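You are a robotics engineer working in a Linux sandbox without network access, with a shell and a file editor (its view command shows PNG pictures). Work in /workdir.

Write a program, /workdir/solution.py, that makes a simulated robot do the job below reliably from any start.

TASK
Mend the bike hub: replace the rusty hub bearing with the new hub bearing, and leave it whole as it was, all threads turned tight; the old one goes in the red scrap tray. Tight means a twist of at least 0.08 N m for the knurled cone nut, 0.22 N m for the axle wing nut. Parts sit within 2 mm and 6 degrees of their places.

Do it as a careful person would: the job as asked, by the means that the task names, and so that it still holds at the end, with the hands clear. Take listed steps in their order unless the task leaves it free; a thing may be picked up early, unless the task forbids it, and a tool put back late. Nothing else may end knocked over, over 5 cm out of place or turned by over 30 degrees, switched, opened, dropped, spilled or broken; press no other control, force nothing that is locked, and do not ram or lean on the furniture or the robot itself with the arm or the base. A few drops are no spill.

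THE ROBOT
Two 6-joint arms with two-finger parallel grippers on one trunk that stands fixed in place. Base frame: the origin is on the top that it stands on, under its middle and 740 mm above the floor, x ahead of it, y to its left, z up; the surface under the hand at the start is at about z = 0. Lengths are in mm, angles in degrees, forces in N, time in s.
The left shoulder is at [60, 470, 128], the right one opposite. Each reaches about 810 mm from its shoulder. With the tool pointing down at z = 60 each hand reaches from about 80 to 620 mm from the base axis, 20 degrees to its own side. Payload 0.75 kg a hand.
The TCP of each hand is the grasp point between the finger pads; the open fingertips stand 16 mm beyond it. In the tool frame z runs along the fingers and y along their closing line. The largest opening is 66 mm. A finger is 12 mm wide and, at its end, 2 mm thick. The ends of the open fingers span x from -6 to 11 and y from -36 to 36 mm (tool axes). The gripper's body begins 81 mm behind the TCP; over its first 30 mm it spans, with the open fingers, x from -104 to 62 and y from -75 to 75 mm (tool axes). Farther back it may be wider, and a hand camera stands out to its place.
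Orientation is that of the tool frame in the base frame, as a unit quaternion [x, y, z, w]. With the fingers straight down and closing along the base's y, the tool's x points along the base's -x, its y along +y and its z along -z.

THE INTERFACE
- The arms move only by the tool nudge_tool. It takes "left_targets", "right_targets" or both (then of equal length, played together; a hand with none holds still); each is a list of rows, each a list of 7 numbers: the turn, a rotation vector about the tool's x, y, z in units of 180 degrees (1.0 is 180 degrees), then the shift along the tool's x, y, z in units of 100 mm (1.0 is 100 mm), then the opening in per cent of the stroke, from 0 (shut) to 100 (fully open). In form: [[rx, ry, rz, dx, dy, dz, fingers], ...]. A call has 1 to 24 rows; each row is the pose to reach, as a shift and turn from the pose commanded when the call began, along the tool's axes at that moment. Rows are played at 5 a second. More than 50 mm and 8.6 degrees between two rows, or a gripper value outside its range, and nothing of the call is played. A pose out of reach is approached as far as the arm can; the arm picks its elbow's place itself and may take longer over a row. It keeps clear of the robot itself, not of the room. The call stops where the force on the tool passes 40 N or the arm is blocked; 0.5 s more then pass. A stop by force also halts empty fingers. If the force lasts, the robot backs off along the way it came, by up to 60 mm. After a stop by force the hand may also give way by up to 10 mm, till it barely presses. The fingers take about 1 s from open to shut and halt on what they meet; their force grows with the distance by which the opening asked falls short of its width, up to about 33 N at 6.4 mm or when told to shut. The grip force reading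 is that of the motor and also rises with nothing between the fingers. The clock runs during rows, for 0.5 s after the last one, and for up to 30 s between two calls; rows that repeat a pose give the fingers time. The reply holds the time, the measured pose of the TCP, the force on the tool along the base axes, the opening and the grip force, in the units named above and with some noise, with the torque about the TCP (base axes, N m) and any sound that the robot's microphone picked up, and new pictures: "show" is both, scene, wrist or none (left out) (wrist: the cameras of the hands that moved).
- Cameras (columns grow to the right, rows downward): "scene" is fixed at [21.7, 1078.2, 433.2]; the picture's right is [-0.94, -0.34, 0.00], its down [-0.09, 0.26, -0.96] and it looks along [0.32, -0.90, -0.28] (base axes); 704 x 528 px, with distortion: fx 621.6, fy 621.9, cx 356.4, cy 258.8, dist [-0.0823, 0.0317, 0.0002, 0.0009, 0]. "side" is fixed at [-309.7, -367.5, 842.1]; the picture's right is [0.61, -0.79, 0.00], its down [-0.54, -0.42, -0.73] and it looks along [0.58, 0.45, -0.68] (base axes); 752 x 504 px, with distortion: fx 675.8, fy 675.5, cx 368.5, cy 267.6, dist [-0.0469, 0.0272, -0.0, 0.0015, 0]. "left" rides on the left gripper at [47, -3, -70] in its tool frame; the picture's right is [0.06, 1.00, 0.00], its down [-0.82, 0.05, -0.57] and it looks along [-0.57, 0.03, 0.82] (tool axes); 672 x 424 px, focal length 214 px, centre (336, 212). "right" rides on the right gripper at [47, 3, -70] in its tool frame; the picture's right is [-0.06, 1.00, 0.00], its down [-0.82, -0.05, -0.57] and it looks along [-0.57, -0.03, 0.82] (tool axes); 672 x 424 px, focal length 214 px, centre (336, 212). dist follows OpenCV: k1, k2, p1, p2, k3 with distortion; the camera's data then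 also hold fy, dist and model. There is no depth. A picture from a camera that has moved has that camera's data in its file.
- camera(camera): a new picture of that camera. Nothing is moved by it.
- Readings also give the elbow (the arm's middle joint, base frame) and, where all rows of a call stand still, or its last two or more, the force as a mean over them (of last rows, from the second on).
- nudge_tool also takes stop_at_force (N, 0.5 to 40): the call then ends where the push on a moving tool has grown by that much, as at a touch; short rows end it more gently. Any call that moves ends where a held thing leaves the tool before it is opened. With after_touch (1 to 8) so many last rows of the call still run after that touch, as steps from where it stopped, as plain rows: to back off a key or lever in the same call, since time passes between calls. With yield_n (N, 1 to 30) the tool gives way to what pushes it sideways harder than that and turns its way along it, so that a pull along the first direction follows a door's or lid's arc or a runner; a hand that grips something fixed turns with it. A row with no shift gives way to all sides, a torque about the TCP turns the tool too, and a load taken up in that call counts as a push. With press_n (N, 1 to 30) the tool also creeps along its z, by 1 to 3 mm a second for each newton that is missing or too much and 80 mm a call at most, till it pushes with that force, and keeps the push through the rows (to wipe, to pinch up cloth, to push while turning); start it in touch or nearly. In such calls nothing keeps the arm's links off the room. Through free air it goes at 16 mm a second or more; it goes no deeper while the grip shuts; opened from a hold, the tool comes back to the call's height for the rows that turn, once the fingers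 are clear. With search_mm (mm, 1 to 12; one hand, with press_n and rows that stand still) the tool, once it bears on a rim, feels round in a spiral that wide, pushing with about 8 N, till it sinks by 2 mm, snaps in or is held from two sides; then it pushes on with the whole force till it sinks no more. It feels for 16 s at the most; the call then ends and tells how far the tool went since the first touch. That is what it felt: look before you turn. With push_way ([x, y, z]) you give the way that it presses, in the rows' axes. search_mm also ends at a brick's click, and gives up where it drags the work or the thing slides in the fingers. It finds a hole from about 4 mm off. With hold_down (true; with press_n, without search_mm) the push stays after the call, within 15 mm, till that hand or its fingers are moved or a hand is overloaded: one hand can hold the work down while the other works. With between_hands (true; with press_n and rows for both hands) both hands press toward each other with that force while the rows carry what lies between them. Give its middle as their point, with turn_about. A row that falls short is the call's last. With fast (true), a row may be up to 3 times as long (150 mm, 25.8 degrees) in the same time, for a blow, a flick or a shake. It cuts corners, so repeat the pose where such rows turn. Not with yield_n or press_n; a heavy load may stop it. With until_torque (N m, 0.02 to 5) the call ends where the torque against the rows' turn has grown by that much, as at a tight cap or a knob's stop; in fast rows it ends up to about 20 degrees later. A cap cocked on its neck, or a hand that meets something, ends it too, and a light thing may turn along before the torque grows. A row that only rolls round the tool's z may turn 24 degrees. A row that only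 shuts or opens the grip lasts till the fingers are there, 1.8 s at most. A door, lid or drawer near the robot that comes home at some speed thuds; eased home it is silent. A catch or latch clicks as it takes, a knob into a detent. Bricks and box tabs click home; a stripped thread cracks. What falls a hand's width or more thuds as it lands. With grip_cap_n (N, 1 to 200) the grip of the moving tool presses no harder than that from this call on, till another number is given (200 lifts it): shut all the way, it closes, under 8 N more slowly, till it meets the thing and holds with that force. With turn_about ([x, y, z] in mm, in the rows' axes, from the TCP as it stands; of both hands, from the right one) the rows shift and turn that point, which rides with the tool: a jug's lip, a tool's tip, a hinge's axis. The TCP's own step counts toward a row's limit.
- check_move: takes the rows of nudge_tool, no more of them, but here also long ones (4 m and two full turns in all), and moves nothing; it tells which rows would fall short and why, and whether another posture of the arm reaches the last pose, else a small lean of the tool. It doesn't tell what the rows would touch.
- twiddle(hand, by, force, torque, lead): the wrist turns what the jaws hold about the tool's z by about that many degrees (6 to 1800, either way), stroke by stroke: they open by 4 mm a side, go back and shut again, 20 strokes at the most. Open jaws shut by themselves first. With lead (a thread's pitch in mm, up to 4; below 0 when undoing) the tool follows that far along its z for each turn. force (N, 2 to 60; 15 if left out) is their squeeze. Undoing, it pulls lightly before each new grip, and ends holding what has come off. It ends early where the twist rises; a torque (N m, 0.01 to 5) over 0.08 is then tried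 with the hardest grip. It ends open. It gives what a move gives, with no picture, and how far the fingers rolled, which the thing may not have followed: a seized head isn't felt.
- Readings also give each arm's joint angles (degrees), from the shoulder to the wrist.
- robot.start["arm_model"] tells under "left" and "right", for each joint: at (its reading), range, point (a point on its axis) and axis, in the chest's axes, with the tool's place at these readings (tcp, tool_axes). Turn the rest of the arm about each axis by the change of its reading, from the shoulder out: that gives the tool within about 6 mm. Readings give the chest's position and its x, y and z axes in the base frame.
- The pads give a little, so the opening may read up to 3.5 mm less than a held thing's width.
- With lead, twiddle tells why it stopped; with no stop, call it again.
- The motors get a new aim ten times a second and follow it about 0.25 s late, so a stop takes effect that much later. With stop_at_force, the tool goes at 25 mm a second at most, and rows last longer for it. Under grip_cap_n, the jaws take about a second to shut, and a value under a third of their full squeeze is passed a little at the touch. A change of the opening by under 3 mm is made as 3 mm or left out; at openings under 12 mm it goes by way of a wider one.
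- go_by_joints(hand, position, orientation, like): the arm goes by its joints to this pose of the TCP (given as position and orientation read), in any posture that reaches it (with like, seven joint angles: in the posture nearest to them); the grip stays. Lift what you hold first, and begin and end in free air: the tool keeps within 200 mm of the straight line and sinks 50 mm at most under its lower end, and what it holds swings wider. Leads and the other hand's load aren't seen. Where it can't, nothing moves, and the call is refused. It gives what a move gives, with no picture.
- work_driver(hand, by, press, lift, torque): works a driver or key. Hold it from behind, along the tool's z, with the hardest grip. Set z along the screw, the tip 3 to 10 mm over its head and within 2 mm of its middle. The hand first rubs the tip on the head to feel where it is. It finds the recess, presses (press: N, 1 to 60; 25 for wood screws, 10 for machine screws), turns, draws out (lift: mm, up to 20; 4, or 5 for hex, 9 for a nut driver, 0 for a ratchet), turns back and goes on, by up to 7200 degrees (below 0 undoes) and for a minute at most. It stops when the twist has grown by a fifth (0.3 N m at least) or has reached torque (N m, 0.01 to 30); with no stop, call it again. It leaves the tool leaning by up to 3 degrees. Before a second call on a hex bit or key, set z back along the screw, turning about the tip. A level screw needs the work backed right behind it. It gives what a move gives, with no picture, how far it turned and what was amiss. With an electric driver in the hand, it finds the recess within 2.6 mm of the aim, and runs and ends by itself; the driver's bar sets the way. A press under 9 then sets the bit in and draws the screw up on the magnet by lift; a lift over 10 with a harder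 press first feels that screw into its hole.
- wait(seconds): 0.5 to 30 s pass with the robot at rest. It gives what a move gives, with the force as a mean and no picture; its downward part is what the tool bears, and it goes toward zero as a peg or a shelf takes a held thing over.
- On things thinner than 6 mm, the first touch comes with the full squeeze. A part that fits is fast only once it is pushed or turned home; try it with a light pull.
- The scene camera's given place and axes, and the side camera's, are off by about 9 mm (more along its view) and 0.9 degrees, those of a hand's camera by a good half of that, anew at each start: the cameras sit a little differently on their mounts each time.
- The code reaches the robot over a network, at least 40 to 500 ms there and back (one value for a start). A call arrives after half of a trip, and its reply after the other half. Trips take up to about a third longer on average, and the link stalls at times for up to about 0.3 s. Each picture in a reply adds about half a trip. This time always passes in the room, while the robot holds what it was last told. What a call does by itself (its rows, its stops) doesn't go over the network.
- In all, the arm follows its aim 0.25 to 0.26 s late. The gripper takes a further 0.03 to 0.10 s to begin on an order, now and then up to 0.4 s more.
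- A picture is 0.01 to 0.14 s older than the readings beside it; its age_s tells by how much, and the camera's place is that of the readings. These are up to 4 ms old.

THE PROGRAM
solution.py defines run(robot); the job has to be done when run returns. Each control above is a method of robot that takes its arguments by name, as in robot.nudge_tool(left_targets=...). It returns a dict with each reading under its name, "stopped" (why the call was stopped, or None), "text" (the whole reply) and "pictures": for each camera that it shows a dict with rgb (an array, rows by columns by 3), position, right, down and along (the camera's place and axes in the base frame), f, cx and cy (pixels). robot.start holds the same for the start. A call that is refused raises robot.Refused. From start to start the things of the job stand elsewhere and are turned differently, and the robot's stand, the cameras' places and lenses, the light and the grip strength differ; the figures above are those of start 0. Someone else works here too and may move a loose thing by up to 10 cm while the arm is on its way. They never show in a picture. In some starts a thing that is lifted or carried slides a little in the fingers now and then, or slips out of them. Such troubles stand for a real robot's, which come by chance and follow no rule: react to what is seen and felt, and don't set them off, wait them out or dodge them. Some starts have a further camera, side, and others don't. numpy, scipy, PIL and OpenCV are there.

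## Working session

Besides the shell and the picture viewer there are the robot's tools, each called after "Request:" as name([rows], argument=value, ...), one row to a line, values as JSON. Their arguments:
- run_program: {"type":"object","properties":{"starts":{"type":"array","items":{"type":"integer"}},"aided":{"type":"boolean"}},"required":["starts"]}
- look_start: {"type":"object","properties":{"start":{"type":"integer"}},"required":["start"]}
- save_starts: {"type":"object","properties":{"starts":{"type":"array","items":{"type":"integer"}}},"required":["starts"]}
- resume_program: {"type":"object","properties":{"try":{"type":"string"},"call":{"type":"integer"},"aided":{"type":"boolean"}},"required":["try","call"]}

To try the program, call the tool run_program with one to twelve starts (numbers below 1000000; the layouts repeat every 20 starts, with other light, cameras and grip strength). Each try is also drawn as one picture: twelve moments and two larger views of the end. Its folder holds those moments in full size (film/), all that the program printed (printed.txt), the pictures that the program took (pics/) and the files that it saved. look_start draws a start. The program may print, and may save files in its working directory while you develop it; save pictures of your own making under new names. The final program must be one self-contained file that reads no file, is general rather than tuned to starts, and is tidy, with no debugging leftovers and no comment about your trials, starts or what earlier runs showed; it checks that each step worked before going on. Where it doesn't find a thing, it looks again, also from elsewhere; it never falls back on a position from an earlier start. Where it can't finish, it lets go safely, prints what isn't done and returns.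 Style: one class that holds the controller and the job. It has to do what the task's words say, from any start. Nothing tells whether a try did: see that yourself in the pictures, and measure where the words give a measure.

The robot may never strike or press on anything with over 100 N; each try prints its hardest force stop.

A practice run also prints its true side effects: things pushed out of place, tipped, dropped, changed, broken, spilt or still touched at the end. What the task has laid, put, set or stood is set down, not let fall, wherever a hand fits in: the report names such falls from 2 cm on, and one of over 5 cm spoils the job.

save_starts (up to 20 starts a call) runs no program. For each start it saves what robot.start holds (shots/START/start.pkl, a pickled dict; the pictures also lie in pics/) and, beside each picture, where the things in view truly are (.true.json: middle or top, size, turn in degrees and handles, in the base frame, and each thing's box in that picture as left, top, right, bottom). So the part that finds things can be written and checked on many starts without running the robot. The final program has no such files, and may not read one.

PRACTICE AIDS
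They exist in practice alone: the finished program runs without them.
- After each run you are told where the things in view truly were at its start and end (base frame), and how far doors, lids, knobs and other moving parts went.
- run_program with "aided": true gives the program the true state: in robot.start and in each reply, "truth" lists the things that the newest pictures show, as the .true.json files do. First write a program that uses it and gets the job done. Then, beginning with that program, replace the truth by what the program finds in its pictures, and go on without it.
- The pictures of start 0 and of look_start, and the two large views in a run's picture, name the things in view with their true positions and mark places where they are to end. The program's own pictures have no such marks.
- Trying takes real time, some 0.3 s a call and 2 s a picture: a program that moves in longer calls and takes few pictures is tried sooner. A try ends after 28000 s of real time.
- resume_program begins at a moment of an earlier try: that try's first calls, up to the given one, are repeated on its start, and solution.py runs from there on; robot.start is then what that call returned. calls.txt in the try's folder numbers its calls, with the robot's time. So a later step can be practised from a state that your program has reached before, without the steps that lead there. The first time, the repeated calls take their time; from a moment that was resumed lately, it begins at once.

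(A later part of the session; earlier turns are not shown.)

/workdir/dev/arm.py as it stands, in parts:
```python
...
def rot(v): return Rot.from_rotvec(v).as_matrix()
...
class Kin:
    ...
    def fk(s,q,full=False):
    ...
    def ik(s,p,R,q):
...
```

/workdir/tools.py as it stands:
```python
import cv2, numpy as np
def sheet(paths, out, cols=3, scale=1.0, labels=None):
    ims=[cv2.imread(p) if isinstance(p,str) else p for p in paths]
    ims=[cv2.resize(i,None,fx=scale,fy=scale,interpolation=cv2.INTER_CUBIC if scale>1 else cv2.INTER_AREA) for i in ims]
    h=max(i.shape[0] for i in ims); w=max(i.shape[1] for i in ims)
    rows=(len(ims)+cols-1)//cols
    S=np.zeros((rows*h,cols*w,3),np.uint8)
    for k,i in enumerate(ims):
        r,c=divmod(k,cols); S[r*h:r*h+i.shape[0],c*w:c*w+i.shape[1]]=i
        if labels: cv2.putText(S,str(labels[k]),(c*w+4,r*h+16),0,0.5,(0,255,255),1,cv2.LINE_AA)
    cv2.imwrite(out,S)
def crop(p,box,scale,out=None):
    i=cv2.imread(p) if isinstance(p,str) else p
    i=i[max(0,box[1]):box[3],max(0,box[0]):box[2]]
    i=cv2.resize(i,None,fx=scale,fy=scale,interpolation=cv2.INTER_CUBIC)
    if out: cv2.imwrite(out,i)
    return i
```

```bash
cd /workdir; cut -c1-230 runs/003_start0/printed.txt; ls runs/003_start0/pics | grep left.png | tr '\n' ' '; python3 -c "
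import pickle
from tools import *
L=pickle.load(open('runs/003_start0/log.pkl','rb'))
ims=[l['pics']['left']['rgb'][:,:,::-1] for l in L[:25]]
sheet(ims,'tmp/a.png',5,0.58,list(range(25)))
"
```

```text
1  t 2.5 cmd [260. 100. 300.] err [-1.7  2.3  1.2] [ 0.3  -0.17  0.41] F [-6.8, 12.9, -9.2] [0.07, 0.11, 0.0] gap 66.0 0.0 q [ 61.8  14.9  55.9  -0.3 109.3   2.1] []
2  t 5.0 cmd [260. 100. 300.] err [-1.6  1.4  1. ] [ 0.2  -0.11 -0.  ] F [-6.8, 13.7, -9.9] [-0.24, -0.21, 0.06] gap 46.0 0.1 q [ 61.8  15.1  55.7  -0.2 109.4   1.7] []
3  t 7.5 cmd [260. 100. 300.] err [-1.7  1.2  1.1] [ 0.2  -0.11 -0.  ] F [-3.7, 7.3, -4.6] [0.0, -0.07, 0.05] gap 26.0 0.0 q [ 61.8  15.2  55.6  -0.2 109.4   1.7] []
4  t 10.1 cmd [260. 100. 300.] err [-1.7  1.   1.2] [ 0.1  -0.06 -0.  ] F [-4.1, 6.6, -5.5] [-0.01, -0.11, 0.03] gap 0.0 25.7 q [ 61.8  15.2  55.6  -0.1 109.4   1.7] []
5  t 13.1 cmd [260. 100. 300.] err [-1.3  1.1  1.2] [ 0.2  -0.11  0.1 ] F [-4.3, 7.5, -5.1] [-0.03, -0.12, 0.02] gap 66.0 0.0 q [ 61.8  15.2  55.5  -0.2 109.4   1.7] []
6  t 14.7 cmd [260. 100. 240.] err [ 1.2 -1.3 -6.5] [1.   0.35 0.1 ] F [8.4, -14.3, 5.5] [0.27, 0.06, 0.04] gap 66.0 0.1 q [61.6 13.3 71.5 -0.2 96.2  1.6] []
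7  t 16.3 cmd [260. 100. 200.] err [ 1.1 -0.6 -6.7] [1.   0.35 0.1 ] F [7.4, -15.0, 4.2] [0.33, 0.08, -0.02] gap 66.0 0.0 q [61.6 13.  79.6 -0.2 88.4  1.7] []
8  t 17.9 cmd [275.    74.02 200.  ] err [-0.1   1.58 -0.9 ] [ 0.2  -0.11  0.1 ] F [-6.3, 12.9, -5.5] [-0.16, -0.16, 0.04] gap 66.0 0.1 q [61.5 18.1 71.1 -0.2 91.   1.6] []
9  t 19.7 cmd [245.   125.98 200.  ] err [ 2.4  -2.58 -6.  ] [0.84 0.31 0.25] F [7.5, -13.9, 4.2] [0.31, 0.08, -0.02] gap 66.0 0.1 q [61.7  7.5 87.1 -0.2 86.3  1.8] []
10  t 21.5 cmd [240.   134.64 210.  ] err [ 1.5  -0.64 -3.7 ] [0.51 0.04 0.15] F [6.4, -11.3, 4.4] [0.25, 0.24, 0.02] gap 66.0 0.0 q [ 62.1  -7.9 105.3  -1.   63.2   2.5] []
11  t 23.1 cmd [227.5  156.29 190.  ] err [ 1.3  -0.09 -2.8 ] [0.32 0.03 0.09] F [5.1, -8.9, 2.3] [0.24, 0.18, 0.06] gap 66.0 0.0 q [ 62.6 -20.  125.2  -2.5  40.3   3.9] []
12  t 25.3 cmd [260. 160. 210.] err [-2.4  1.7 -2.7] [0.01 0.18 0.04] F [-7.1, 6.3, -6.1] [-0.14, -0.27, 0.11] gap 66.0 0.0 q [ 48.5 -10.8 109.5  18.2  63.3 -47.1] []
13  t 27.3 cmd [290.   151.96 220.  ] err [-0.3   1.44  0.1 ] [ 0.01 -0.2  -0.01] F [-7.8, 6.1, -4.7] [-0.01, -0.22, 0.06] gap 66.0 0.1 q [ 41.9   1.2  93.7  24.6  80.4 -81.3] []
14  t 29.5 cmd [260. 100. 220.] err [0.  2.3 1.3] [-0.08 -0.14  0.27] F [-7.0, 13.0, -6.6] [-0.32, -0.09, 0.01] gap 66.0 0.0 q [ 61.5  11.4  76.5  -0.2  91.8 -88.2] []
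15  t 31.6 cmd [260. 100. 220.] err [0.3 1.8 1. ] [0.23 0.   0.23] F [-3.7, 8.0, -3.1] [0.04, -0.08, 0.0] gap 66.0 0.1 q [  61.5   11.8   76.    -0.2   92.3 -118.4] []
16  t 33.6 cmd [320. 100. 210.] err [1.  1.9 0.4] [ 0.27 -0.18  0.17] F [-13.7, 14.4, -8.4] [-0.14, -0.29, 0.14] gap 66.0 0.0 q [  46.9   31.4   51.1   19.4  113.7 -127.5] []
17  t 36.6 cmd [260. 100. 220.] err [ 0.9 -2.  -6.9] [ 0.71  0.15 -0.1 ] F [6.9, -12.3, 3.7] [-0.05, 0.09, 0.0] gap 66.0 0.0 q [ 61.7  13.   75.9  -0.2  91.8 -58.5] []
18  t 40.2 cmd [208.04 130.   210.  ] err [ 0.76 -0.4  -2.4 ] [0.36 0.02 0.03] F [4.3, -11.7, 2.2] [0.08, 0.14, 0.02] gap 66.0 0.1 q [ 75.8  -8.9 107.5 -19.6  65.2  51.5] []
19  t 42.2 cmd [200. 100. 210.] err [-0.1  2.9 -1.3] [ 0.2  -0.18  0.16] F [-0.3, 11.1, -5.4] [-0.3, -0.01, -0.1] gap 66.0 0.2 q [ 81.5   2.9  93.9 -25.2  80.5  85.2] []
20  t 44.2 cmd [260. 100. 220.] err [-0.2  0.7 -0.5] [ 0.   -0.23  0.  ] F [-6.3, 11.4, -7.1] [-0.25, -0.24, 0.04] gap 66.0 0.1 q [61.7 11.8 76.3 -0.1 91.8 61.7] []
21  t 46.6 cmd [260. 100. 220.] err [-0.9  1.   0.6] [ 0.15 -0.06  0.03] F [-6.1, 12.7, -6.1] [-0.24, -0.22, -0.02] gap 66.0 0.1 q [ 61.7  11.8  76.1   0.   92.2 106.6] []
22  t 48.6 cmd [217.57  57.57 220.  ] err [-0.97  1.03  0.9 ] [ 0.16 -0.06  0.06] F [-3.0, 17.5, -6.9] [-0.3, 0.08, -0.18] gap 66.0 0.2 q [ 78.4  25.5  59.  -21.9 108.6 118.7] []
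23  t 51.2 cmd [260. 100. 220.] err [ 0.6 -1.7 -5.7] [ 0.73  0.24 -0.08] F [8.1, -14.9, 5.7] [0.29, 0.11, 0.0] gap 66.0 0.0 q [ 61.7  12.8  75.9  -0.1  91.9 151.6] []
24  t 54.8 cmd [260. 100. 220.] err [-0.3 -1.1 -5.6] [0.69 0.34 0.11] F [4.2, -9.2, 1.9] [0.32, 0.11, -0.02] gap 66.0 0.1 q [61.7 12.7 76.   0.  92.  61.8] []
25  t 57.6 cmd [260. 100. 220.] err [-0.3  0.4 -4.9] [1.   0.35 0.41] F [-2.3, 4.1, -6.7] [-0.26, -0.19, -0.01] gap 66.0 0.2 q [61.7 12.7 76.  -0.2 92.5  2. ] []
26  t 58.9 cmd [261. 100. 220.] err [-1.  -0.2 -3.8] [0.78 0.21 0.16] F [-3.0, 7.3, -6.5] [-0.2, -0.19, 0.02] gap 66.0 0.0 q [61.7 12.7 75.7 -0.1 92.5  1.8] []
27  t 60.1 cmd [262. 100. 220.] err [-1.2  0.1 -3.3] [0.78 0.21 0.16] F [-3.8, 6.7, -6.0] [-0.22, -0.21, 0.02] gap 66.0 0.0 q [61.6 12.7 75.7 -0.1 92.5  1.7] []
28  t 61.3 cmd [263. 100. 220.] err [-1.4  0.5 -3.2] [0.78 0.21 0.16] F [-2.2, 4.0, -5.4] [-0.01, -0.14, 0.0] gap 66.0 0.0 q [61.4 12.6 75.6 -0.1 92.5  1.5] []
29  t 62.5 cmd [264. 100. 220.] err [-1.7  1.  -2.8] [0.73 0.11 0.1 ] F [-4.0, 4.8, -4.1] [-0.13, -0.17, 0.0] gap 66.0 0.0 q [61.3 12.6 75.6 -0.1 92.5  1.4] []
30  t 63.7 cmd [265. 100. 220.] err [-0.8  1.1 -1.2] [0.47 0.13 0.1 ] F [-6.3, 8.5, -6.6] [-0.23, -0.23, 0.03] gap 66.0 0.1 q [61.1 12.6 75.3 -0.1 92.6  1.2] []
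31  t 64.9 cmd [266. 100. 220.] err [-1.3  1.6 -1. ] [0.47 0.13 0.1 ] F [-5.1, 7.6, -6.6] [-0.19, -0.21, -0.01] gap 66.0 0.1 q [61.  12.6 75.3 -0.1 92.7  1.1] []
32  t 66.2 cmd [265. 100. 220.] err [-0.2  1.4 -0.9] [0.47 0.13 0.1 ] F [-5.2, 8.8, -5.5] [-0.09, -0.12, 0.04] gap 66.0 0.1 q [61.  12.6 75.2 -0.1 92.7  1.1] []
33  t 67.3 cmd [264. 100. 220.] err [ 0.8  1.3 -0.7] [0.47 0.13 0.1 ] F [-1.8, 3.6, -1.9] [-0.05, -0.1, -0.02] gap 66.0 0.1 q [61.  12.7 75.2 -0.1 92.7  1.1] []
34  t 68.5 cmd [263. 100. 220.] err [ 1.8  1.2 -0.7] [0.47 0.13 0.1 ] F [-0.8, 2.8, -1.5] [-0.06, -0.07, -0.02] gap 66.0 0.0 q [61.  12.7 75.1 -0.1 92.7  1.1] []
35  t 69.8 cmd [262. 100. 220.] err [ 2.6  1.1 -0.6] [0.47 0.13 0.25] F [2.5, -3.4, 1.8] [0.1, -0.06, -0.01] gap 66.0 0.0 q [61.  12.7 75.1 -0.1 92.7  1.2] []
36  t 71.0 cmd [261. 100. 220.] err [ 2.6  0.5 -0.5] [0.47 0.13 0.25] F [2.9, -4.5, 1.8] [0.11, -0.03, -0.02] gap 66.0 0.1 q [61.2 12.7 75.1 -0.1 92.7  1.4] []
37  t 72.2 cmd [260. 100. 220.] err [ 1.7  0.  -1.3] [0.53 0.23 0.25] F [6.0, -10.7, 5.5] [0.23, 0.09, -0.04] gap 66.0 0.2 q [61.4 12.7 75.3 -0.1 92.7  1.6] []
38  t 73.4 cmd [259. 100. 220.] err [ 1.9 -0.3 -1.2] [0.53 0.23 0.25] F [5.4, -11.6, 4.7] [0.18, 0.05, -0.06] gap 66.0 0.0 q [61.6 12.6 75.3 -0.1 92.7  1.8] []
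39  t 74.6 cmd [258. 100. 220.] err [ 1.5 -0.3 -2.6] [0.84 0.31 0.25] F [6.2, -10.9, 4.6] [0.26, 0.07, -0.02] gap 66.0 0.0 q [61.7 12.6 75.6 -0.1 92.7  1.9] []
40  t 75.8 cmd [257. 100. 220.] err [ 2.4 -0.2 -2.6] [0.84 0.31 0.25] F [6.6, -10.9, 4.7] [0.27, 0.07, 0.0] gap 66.0 0.0 q [61.8 12.6 75.6 -0.1 92.7  1.9] []
41  t 77.0 cmd [256. 100. 220.] err [ 2.  -0.5 -2.6] [0.84 0.31 0.25] F [6.3, -9.7, 3.1] [0.05, -0.01, -0.06] gap 66.0 0.0 q [61.9 12.6 75.6 -0.1 92.7  2.1] []
42  t 78.2 cmd [256. 101. 220.] err [ 1.8 -1.2 -3. ] [0.84 0.31 0.25] F [7.8, -14.1, 5.2] [0.21, 0.06, -0.04] gap 66.0 0.0 q [61.9 12.6 75.8 -0.1 92.7  2.1] []
43  t 79.4 cmd [256. 102. 220.] err [ 1.3 -1.  -4.6] [1.11 0.55 0.16] F [7.8, -16.1, 5.7] [0.3, 0.08, 0.0] gap 66.0 0.1 q [61.9 12.4 76.3 -0.1 92.5  2.1] []
44  t 80.6 cmd [256. 103. 220.] err [ 1.2 -1.8 -4.5] [1.11 0.55 0.16] F [8.1, -13.7, 4.7] [0.27, 0.11, 0.02] gap 66.0 0.1 q [61.9 12.4 76.3 -0.1 92.5  2.1] []
45  t 81.8 cmd [256. 104. 220.] err [ 1.1 -2.7 -4.2] [1.05 0.45 0.16] F [7.0, -14.4, 4.0] [0.17, 0.05, 0.01] gap 66.0 0.1 q [61.9 12.3 76.3 -0.1 92.5  2.1] []
46  t 83.1 cmd [256. 105. 220.] err [ 0.4 -2.6 -4.6] [1.11 0.55 0.16] F [8.3, -15.3, 4.7] [0.27, 0.11, 0.02] gap 66.0 0.0 q [61.9 12.1 76.7 -0.1 92.4  2.1] []
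47  t 84.3 cmd [256. 106. 220.] err [ 0.5 -1.3 -4.6] [1.   0.35 0.1 ] F [7.7, -16.3, 4.9] [0.22, 0.25, 0.0] gap 66.0 0.1 q [61.8 11.5 77.5 -0.2 91.9  1.9] []
48  t 85.5 cmd [256. 105. 220.] err [ 0.5 -0.2 -4.5] [0.84 0.31 0.16] F [3.6, -5.9, -0.6] [0.05, 0.16, 0.01] gap 66.0 0.0 q [61.8 11.5 77.6 -0.2 91.9  1.9] []
49  t 86.7 cmd [256. 104. 220.] err [ 0.5  0.8 -4.4] [0.84 0.31 0.16] F [3.6, -4.7, 0.2] [0.04, 0.13, -0.02] gap 66.0 0.1 q [61.8 11.5 77.6 -0.2 91.9  1.9] []
50  t 87.9 cmd [256. 103. 220.] err [ 0.6  1.3 -3.6] [0.78 0.21 0.1 ] F [-3.0, 4.7, -6.1] [-0.27, -0.05, -0.06] gap 66.0 0.1 q [61.8 11.5 77.4 -0.2 91.9  1.9] []
51  t 89.1 cmd [256. 102. 220.] err [ 0.8  2.2 -3.2] [0.78 0.21 0.1 ] F [-3.5, 6.1, -7.0] [-0.23, -0.01, -0.03] gap 66.0 0.1 q [61.8 11.4 77.3 -0.2 91.9  1.9] []
52  t 90.3 cmd [256. 101. 220.] err [ 1.2  2.5 -1.6] [0.41 0.03 0.1 ] F [-5.1, 9.6, -6.0] [-0.24, -0.07, -0.02] gap 66.0 0.1 q [61.8 11.4 77.  -0.2 91.9  1.9] []
53  t 91.5 cmd [256. 100. 220.] err [ 0.4  2.  -0.2] [ 0.26 -0.02  0.25] F [-5.6, 11.4, -7.0] [-0.29, -0.13, 0.0] gap 66.0 0.0 q [62.  11.5 76.7 -0.2 92.1  2.1] []
54  t 92.7 cmd [256.  99. 220.] err [0.9 2.3 0.8] [ 0.2  -0.11  0.25] F [-5.9, 12.8, -6.9] [-0.3, -0.1, -0.02] gap 66.0 0.1 q [62.  11.6 76.4 -0.2 92.1  2.1] []
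55  t 93.9 cmd [256.  98. 220.] err [0.8 2.3 0.4] [ 0.2  -0.11  0.25] F [-6.1, 11.8, -5.6] [-0.3, -0.06, -0.04] gap 66.0 0.0 q [62.1 11.7 76.3 -0.2 92.1  2.2] []
56  t 95.1 cmd [256.  97. 220.] err [-0.4  2.2  0.5] [ 0.2  -0.11  0.16] F [-5.1, 9.7, -4.6] [-0.09, 0.02, -0.01] gap 66.0 0.1 q [62.3 11.9 76.1 -0.2 92.2  2.4] []
57  t 96.3 cmd [256.  96. 220.] err [0.1 1.5 1. ] [ 0.2  -0.11  0.16] F [-6.2, 12.7, -6.2] [-0.3, -0.07, 0.03] gap 66.0 0.0 q [62.3 12.1 75.6 -0.2 92.4  2.4] []
58  t 97.5 cmd [256.  96. 221.] err [0.2 1.4 0.3] [ 0.2  -0.11  0.16] F [-6.6, 11.9, -7.2] [-0.28, -0.13, -0.03] gap 66.0 0.0 q [62.3 12.2 75.5 -0.2 92.4  2.4] []
59  t 98.7 cmd [256.  96. 222.] err [-0.1  1.7  0.4] [ 0.2  -0.11  0.16] F [-5.9, 12.4, -7.1] [-0.32, -0.08, -0.01] gap 66.0 0.0 q [62.3 12.2 75.2 -0.2 92.7  2.4] []
60  t 99.8 cmd [256.  96. 223.] err [0.  1.8 0.4] [ 0.2  -0.11  0.16] F [-5.5, 12.3, -7.7] [-0.3, -0.1, -0.05] gap 66.0 0.1 q [62.3 12.2 75.  -0.2 93.   2.4] []
61  t 100.9 cmd [256.  96. 224.] err [-0.1  1.6 -0.4] [ 0.2  -0.11  0.16] F [-5.1, 10.0, -6.0] [-0.27, -0.09, -0.03] gap 66.0 0.0 q [62.4 12.2 74.9 -0.2 93.   2.4] []
62  t 102.2 cmd [256.  96. 225.] err [-0.4  1.9 -0.4] [ 0.26 -0.02  0.16] F [-5.7, 12.3, -6.7] [-0.33, -0.08, -0.02] gap 66.0 0.1 q [62.4 12.2 74.7 -0.2 93.3  2.5] []
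63  t 103.3 cmd [256.  96. 226.] err [-0.4  2.  -1. ] [ 0.36 -0.07  0.1 ] F [-6.1, 10.8, -6.9] [-0.3, -0.09, -0.02] gap 66.0 0.0 q [62.4 12.2 74.7 -0.2 93.4  2.5] []
64  t 104.4 cmd [256.  96. 225.] err [-0.6  1.7  0.1] [ 0.26 -0.02  0.1 ] F [-5.3, 10.1, -6.2] [-0.35, -0.09, 0.02] gap 66.0 0.0 q [62.4 12.3 74.6 -0.2 93.4  2.5] []
65  t 105.5 cmd [256.  96. 224.] err [-0.5  1.6  1.2] [ 0.26 -0.02  0.1 ] F [-1.6, 3.6, -1.4] [0.19, 0.17, -0.06] gap 66.0 0.1 q [62.4 12.3 74.6 -0.2 93.5  2.5] []
66  t 106.6 cmd [256.  96. 223.] err [-0.1  1.   2.2] [ 0.04 -0.16  0.1 ] F [-2.2, 3.4, 0.6] [0.26, 0.2, -0.02] gap 66.0 0.0 q [62.4 12.3 74.6 -0.2 93.2  2.5] []
67  t 107.7 cmd [256.  96. 222.] err [-0.1  0.9  3.1] [ 0.04 -0.16  0.1 ] F [-2.0, 5.1, -0.1] [0.24, 0.2, 0.0] gap 66.0 0.1 q [62.4 12.3 74.6 -0.2 93.2  2.5] []
68  t 108.8 cmd [256.  96. 221.] err [ 0.5 -0.3  3.9] [-0.17 -0.3   0.1 ] F [1.4, -3.5, 4.7] [0.28, 0.2, -0.02] gap 66.0 0.0 q [62.4 12.3 74.6 -0.2 92.9  2.5] []
69  t 109.9 cmd [256.  96. 220.] err [ 0.8 -0.8  4.6] [-0.23 -0.4   0.1 ] F [0.6, -1.8, 5.2] [0.21, 0.18, 0.0] gap 66.0 0.0 q [62.4 12.3 74.6 -0.2 92.7  2.5] []
70  t 111.0 cmd [256.  96. 219.] err [0.6 0.  2.3] [-0.02 -0.26  0.1 ] F [3.0, -4.8, 6.2] [0.27, 0.2, 0.04] gap 66.0 0.0 q [62.4 12.3 75.2 -0.2 92.3  2.5] []
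71  t 112.2 cmd [256.  96. 218.] err [ 0.6 -0.1  3. ] [-0.02 -0.26  0.1 ] F [1.7, -4.6, 5.4] [0.29, 0.19, -0.01] gap 66.0 0.1 q [62.4 12.4 75.3 -0.2 92.2  2.5] []
72  t 113.2 cmd [256.  96. 217.] err [ 0.5 -0.2  2.8] [-0.02 -0.26  0.1 ] F [2.4, -4.7, 5.7] [0.27, 0.18, 0.0] gap 66.0 0.0 q [62.4 12.4 75.5 -0.2 92.   2.5] []
73  t 114.3 cmd [256.  96. 216.] err [ 0.4 -0.3  2.8] [-0.02 -0.26  0.1 ] F [1.9, -3.5, 5.4] [0.2, 0.13, -0.03] gap 66.0 0.0 q [62.4 12.4 75.7 -0.2 91.8  2.5] []
74 wait t 118.0 cmd [256.  96. 216.] err [0.5 0.  2. ] [ 0.08 -0.31  0.1 ] F [1.8, -2.3, 4.5] [0.16, 0.1, 0.0] gap 66.0 0.1 q [62.4 12.4 75.8 -0.3 91.8  2.5] []
75 wait t 121.7 cmd [256.  96. 216.] err [0.4 0.1 1.5] [ 0.14 -0.21  0.1 ] F [1.2, -2.5, 1.7] [0.14, 0.13, 0.01] gap 66.0 0.0 q [62.4 12.4 75.9 -0.3 91.8  2.5] []
76 wait t 125.4 cmd [256.  96. 216.] err [0.3 0.2 1.2] [ 0.24 -0.27  0.1 ] F [1.5, -0.7, 1.3] [0.09, 0.08, -0.05] gap 66.0 0.1 q [62.4 12.4 75.9 -0.3 91.8  2.5] []
000_left.png 001_left.png 002_left.png 004_left.png 005_left.png 007_left.png 008_left.png 009_left.png 011_left.png 012_left.png 013_left.png 015_left.png 016_left.png 017_left.png 019_left.png 020_left.png 021_left.png 023_left.png 024_left.png 026_left.png 027_left.png 028_left.png 030_left.png 031_left.png 032_left.png 034_left.png 035_left.png 036_left.png 038_left.png 039_left.png 040_left.png 041_left.png 042_left.png 044_left.png 045_left.png 046_left.png 047_left.png 048_left.png 050_left.png 051_left.png 052_left.png 053_left.png 054_left.png 056_left.png 057_left.png 058_left.png 059_left.png 060_left.png 062_left.png 063_left.png 064_left.png 065_left.png 066_left.png 068_left.png 069_left.png 070_left.png 071_left.png 072_left.png 
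```

View /workdir/tmp/a.png

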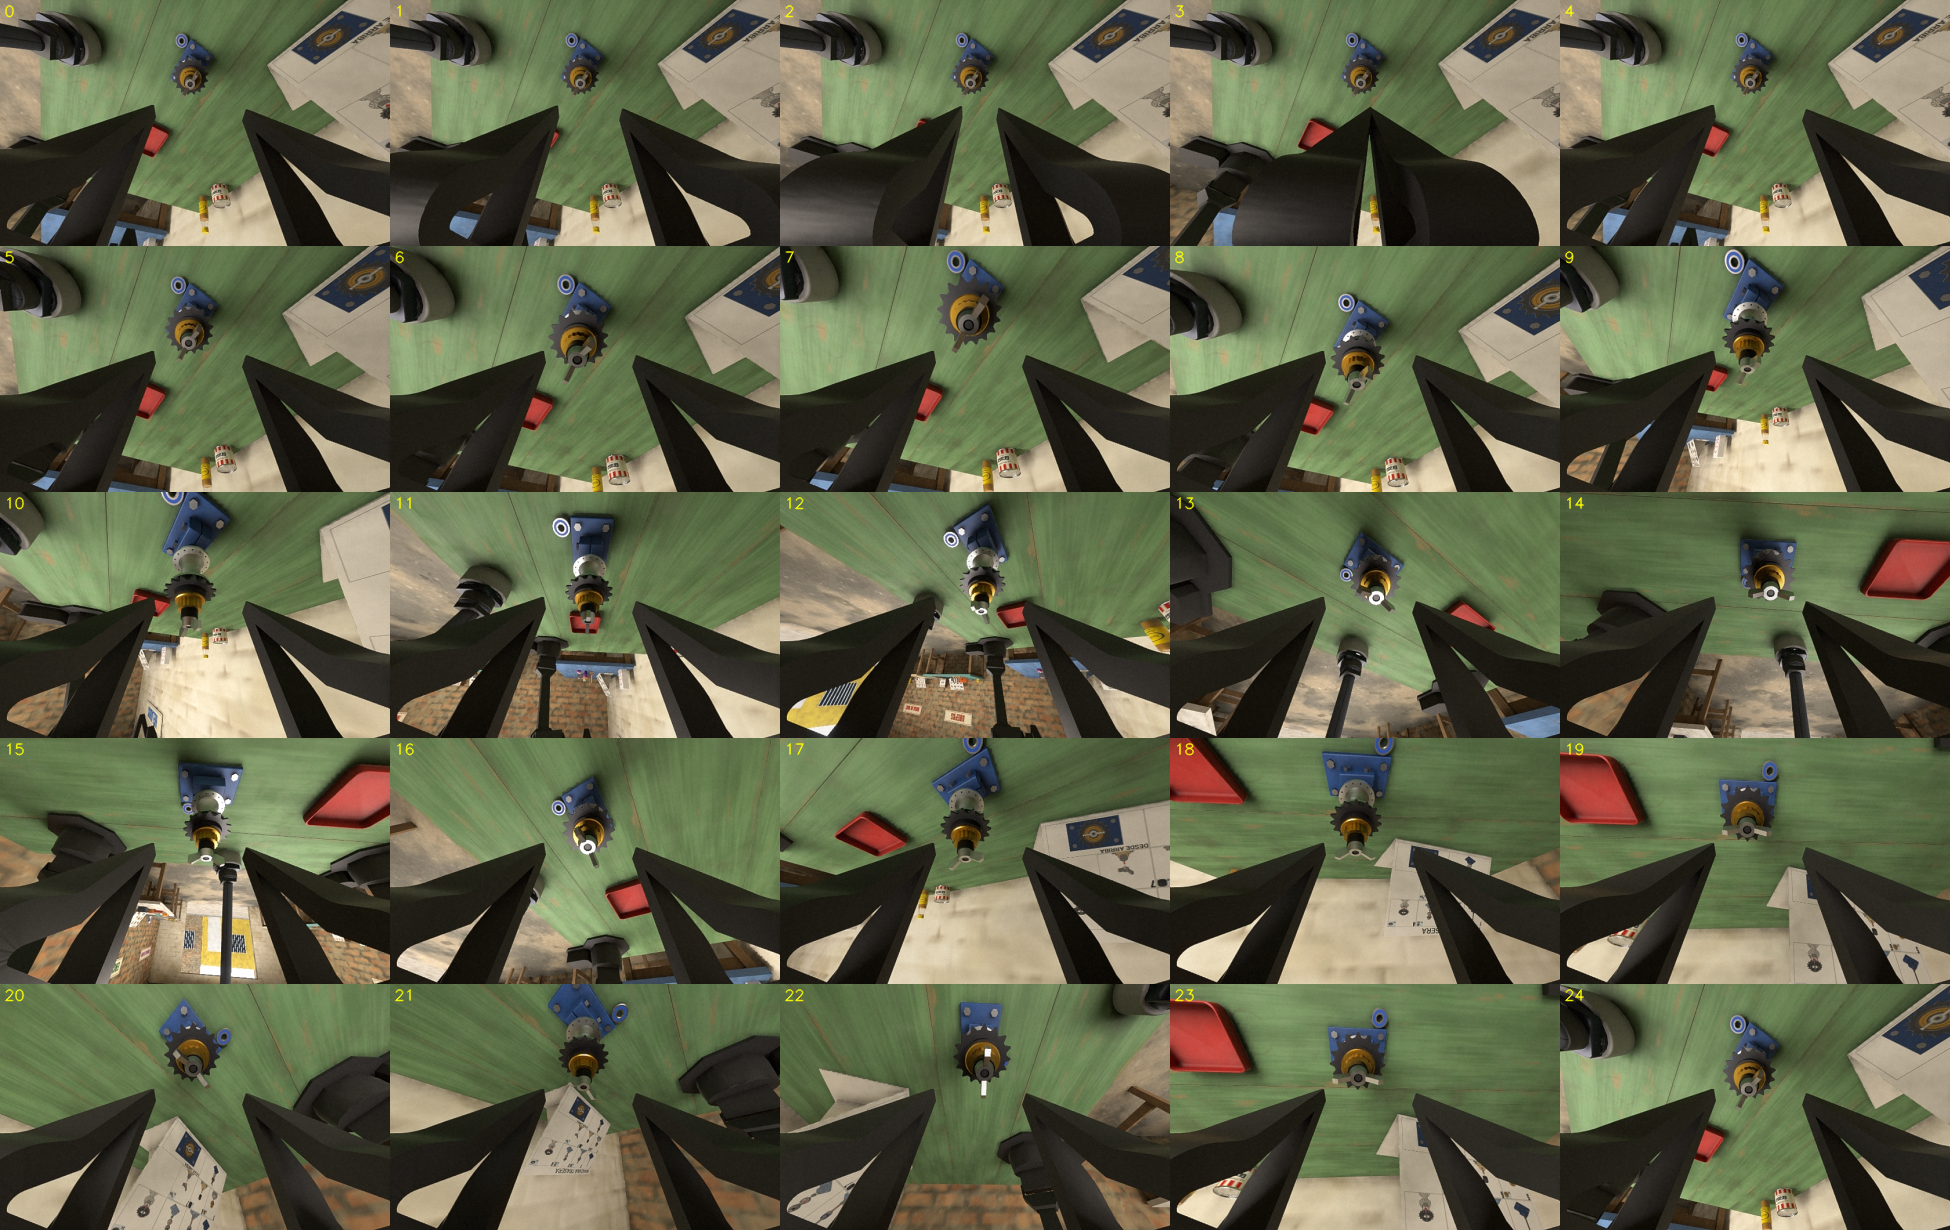

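```bash
cd /workdir; python3 -c "
import sys; sys.path.insert(0,'dev')
from arm import *
L=pickle.load(open('runs/003_start0/log.pkl','rb'))
k=Kin(pickle.load(open('/workdir/shots/0/start.pkl','rb'))['arm_model']['left'])
for i,l in enumerate(L[:26]):
    r=l['r']; q=np.radians(np.array(r['left_joint angles'])[J])
    qc=k.ik(l['cmd'][0],l['cmd'][1],q)
    P,R=k.fk(q)
    p=l['pics']['left']; Rt=Rot.from_quat(r['left_orientation']).as_matrix()
    print(i,np.degrees(q),np.degrees(q-qc),P-r['left_position'],Rt.T@(p['position']-r['left_position']))
"; python3 -c "
import pickle
from tools import *
L=pickle.load(open('runs/003_start0/log.pkl','rb'))
def g(i,box,s):
    im=crop(L[i]['pics']['left']['rgb'][:,:,::-1],box,s)
    for x in range((box[0]//20+1)*20,box[2],20): cv2.putText(im,str(x),(int((x-box[0]+.5)*s)-12,12),0,0.4,(0,255,255),1); cv2.line(im,(int((x-box[0]+.5)*s),14),(int((x-box[0]+.5)*s),22),(0,255,255))
    for y in range((box[1]//20+1)*20,box[3],20): cv2.putText(im,str(y),(0,int((y-box[1]+.5)*s)-2),0,0.4,(0,255,255),1); cv2.line(im,(0,int((y-box[1]+.5)*s)),(22,int((y-box[1]+.5)*s)),(0,255,255))
    return im
sheet([g(11,(270,20,430,250),5),g(18,(240,0,400,230),5)],'tmp/a.png',2)
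"
```

```text
0 [ 61.8  14.9  55.9  -0.3 109.3   2.1] [ 0.19 -0.55  0.49 -0.3   0.11  0.54] [-0.04  0.07  0.38] [ 47.05  -2.4  -69.87]
1 [ 61.8  15.1  55.7  -0.2 109.4   1.7] [ 0.19 -0.35  0.29 -0.2   0.21  0.14] [-0.14  0.27  0.1 ] [ 46.69  -1.98 -69.81]
2 [ 61.8  15.2  55.6  -0.2 109.4   1.7] [ 0.19 -0.25  0.19 -0.2   0.21  0.14] [ 0.18  0.05 -0.23] [ 46.64  -1.9  -69.81]
3 [ 61.8  15.2  55.6  -0.1 109.4   1.7] [ 0.19 -0.25  0.19 -0.1   0.21  0.14] [-0.11  0.1  -0.33] [ 46.65  -1.97 -69.86]
4 [ 61.8  15.2  55.5  -0.2 109.4   1.7] [ 0.19 -0.25  0.09 -0.2   0.21  0.14] [-0.14 -0.    0.16] [ 46.69  -1.9  -69.81]
5 [61.6 13.3 71.5 -0.2 96.2  1.6] [-0.01  0.95 -0.15 -0.2   0.16  0.04] [0.27 0.17 0.3 ] [ 46.71  -1.97 -69.87]
6 [61.6 13.  79.6 -0.2 88.4  1.7] [-0.01  0.96 -0.13 -0.2   0.13  0.14] [ 0.12 -0.06  0.37] [ 46.75  -1.84 -69.87]
7 [61.5 18.1 71.1 -0.2 91.   1.6] [-0.   -0.2   0.46 -0.2  -0.1   0.14] [0.03 0.04 0.07] [ 46.84  -2.16 -69.81]
8 [61.7  7.5 87.1 -0.2 86.3  1.8] [-0.03  1.34 -0.6  -0.2   0.12  0.11] [ 0.08 -0.1  -0.04] [ 46.52  -1.9  -69.8 ]
9 [ 62.1  -7.9 105.3  -1.   63.2   2.5] [-0.07  0.59 -0.06 -0.17  0.01  0.13] [-0.15  0.19  0.12] [ 47.    -1.94 -69.74]
10 [ 62.6 -20.  125.2  -2.5  40.3   3.9] [-0.21  0.42  0.04 -0.01 -0.06 -0.25] [0.08 0.3  0.04] [ 46.88  -1.88 -69.69]
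11 [ 48.5 -10.8 109.5  18.2  63.3 -47.1] [ 0.04 -0.43  0.92  0.03 -0.46 -0.03] [0.5  0.28 0.14] [ 47.16  -1.58 -69.97]
12 [ 41.9   1.2  93.7  24.6  80.4 -81.3] [-0.1  -0.27  0.31 -0.13 -0.15 -0.13] [ 0.36 -0.01 -0.19] [ 47.53  -1.92 -70.35]
13 [ 61.5  11.4  76.5  -0.2  91.8 -88.2] [-0.12 -0.62  0.55 -0.15 -0.23  0.23] [0.29 0.16 0.33] [ 48.    -2.55 -69.84]
14 [  61.5   11.8   76.    -0.2   92.3 -118.4] [-0.12 -0.21  0.04 -0.16  0.3   0.03] [0.23 0.18 0.33] [ 48.01  -2.79 -69.59]
15 [  46.9   31.4   51.1   19.4  113.7 -127.5] [-0.15 -0.18  0.08 -0.31  0.01  0.1 ] [ 0.35 -0.21  0.36] [ 47.97  -2.59 -70.43]
16 [ 61.7  13.   75.9  -0.2  91.8 -58.5] [ 0.08  0.97 -0.03 -0.16 -0.26 -0.08] [ 0.26 -0.2  -0.08] [ 48.04  -1.81 -69.84]
17 [ 75.8  -8.9 107.5 -19.6  65.2  51.5] [-0.06  0.41  0.01 -0.11  0.02  0.04] [ 0.05  0.17 -0.2 ] [ 46.67  -2.59 -69.6 ]
18 [ 81.5   2.9  93.9 -25.2  80.5  85.2] [ 0.07 -0.27  0.71 -0.19 -0.13  0.33] [-0.16 -0.43 -0.45] [ 46.37  -3.05 -69.44]
19 [61.7 11.8 76.3 -0.1 91.8 61.7] [ 0.11 -0.25  0.39 -0.14 -0.27  0.15] [-0.45 -0.16  0.26] [ 46.32  -2.7  -69.79]
20 [ 61.7  11.8  76.1   0.   92.2 106.6] [ 0.12 -0.23  0.17 -0.05  0.18  0.06] [-0.44  0.03  0.2 ] [ 46.56  -3.37 -69.83]
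21 [ 78.4  25.5  59.  -21.9 108.6 118.7] [ 0.13 -0.12  0.04 -0.08  0.18  0.07] [-0.01 -0.44  0.1 ] [ 47.01  -3.7  -69.58]
22 [ 61.7  12.8  75.9  -0.1  91.9 151.6] [ 0.11  0.79 -0.06 -0.12 -0.09  0.06] [-0.11 -0.01  0.19] [ 47.01  -3.57 -69.92]
23 [61.7 12.7 76.   0.  92.  61.8] [ 0.11  0.65  0.1  -0.04 -0.07  0.25] [ 0.15 -0.03  0.32] [ 46.23  -2.67 -69.96]
24 [61.7 12.7 76.  -0.2 92.5  2. ] [ 0.09  0.64  0.1  -0.2   0.41  0.44] [-0.04  0.29 -0.36] [ 46.87  -1.98 -69.77]
25 [61.7 12.7 75.7 -0.1 92.5  1.8] [ 0.21  0.55 -0.06 -0.1   0.37  0.36] [-0.17 -0.16  0.09] [ 46.76  -1.93 -69.98]
```

View /workdir/tmp/a.png

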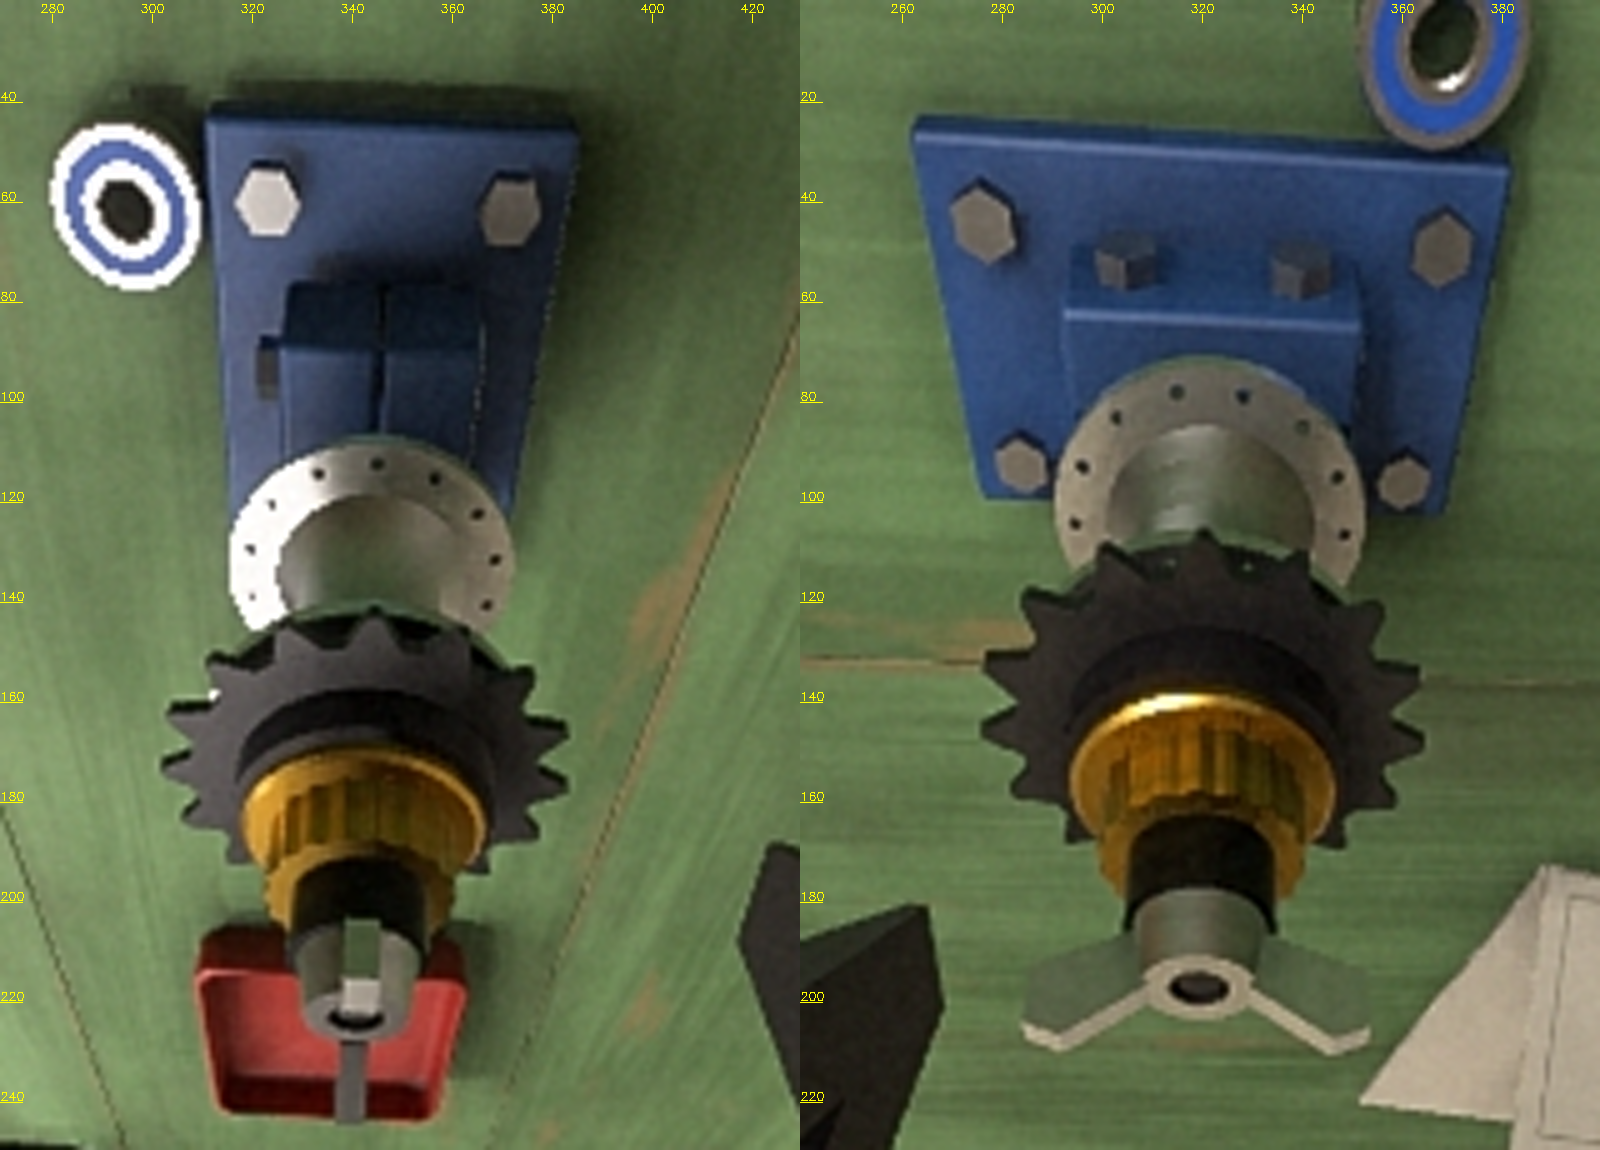

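```bash
cd /workdir; cat > tmp/ba0.py <<'E'
import sys; sys.path.insert(0,'dev')
from arm import *
from scipy.optimize import least_squares
L=pickle.load(open('runs/003_start0/log.pkl','rb'))
def px(o,X,Y): return np.array([o[0]+X/5-.5,o[1]+Y/5-.5])
o1=(270,20); o2=(240-160,0)
obs={11:[('b',-1,1,px(o1,268,203)),('b',1,1,px(o1,510,213)),('p',-1,1,px(o1,207,120)),('p',1,1,px(o1,578,133)),('w',0,0,px(o1,355,1018)),('k',-1,1,px(o1,281,345)),('k',1,1,px(o1,481,350))],
18:[('b',-1,-1,px(o2,983,228)),('b',-1,1,px(o2,1443,251)),('b',1,-1,px(o2,1020,465)),('b',1,1,px(o2,1404,484)),('p',-1,-1,px(o2,912,133)),('p',-1,1,px(o2,1510,170)),('p',1,-1,px(o2,982,498)),('p',1,1,px(o2,1445,515)),('w',0,0,px(o2,1199,987)),('k',-1,-1,px(o2,1062,313)),('k',-1,1,px(o2,1362,324))]}
def f(x):
    res=[]
    for n,(i,ob) in enumerate(obs.items()):
        p=L[i]['pics']['left']; R=np.array([p['right'],p['down'],p['along']]).T; C=p['position']-[260,100,0]
        d=x[9+6*n:15+6*n]; R=rot(d[3:])@R; C=C+d[:3]
        for k,a,b,uv in ob:
            P={'b':[a*x[0],b*x[1],x[2]],'p':[a*x[3],b*x[4],8],'w':[0,0,166],'k':[a*x[6],b*x[7],x[8]]}[k]
            c=R.T@(np.array(P)-C); res+=list(c[:2]/c[2]*214+[335.5,211.5]-uv)
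        res+=list(d[:3]/10)+list(d[3:]/0.1)
    return np.array(res)
s=least_squares(f,np.r_[30,40,12,40,50,8,15,22,32,np.zeros(12)]); print(s.x[:9],s.x[9:].reshape(2,6)*[1,1,1,57.3,57.3,57.3],s.fun)
E
python3 tmp/ba0.py
```

```text
[ 23.04  43.38  13.44  34.37  54.52 -86.    19.16  27.48  33.03] [[ 1.54  1.83 -6.24  3.15  1.15 -2.33]
 [ 6.15  3.85 -5.08  2.23 -0.74 -0.18]] [-0.18  0.12 -0.13 -0.06 -0.19 -0.12  0.21  0.01  0.03 -0.15  0.25 -0.18  0.02  0.37  0.15  0.18 -0.62  0.55  0.2  -0.41 -0.18 -0.18 -0.07  0.18  0.24  0.24  0.22 -0.33 -0.25  0.4   0.23 -0.01  0.26 -0.26 -0.59  0.06
  0.03 -0.02 -0.   -0.48  0.14  0.32  0.62  0.38 -0.51  0.39 -0.13 -0.03]
```

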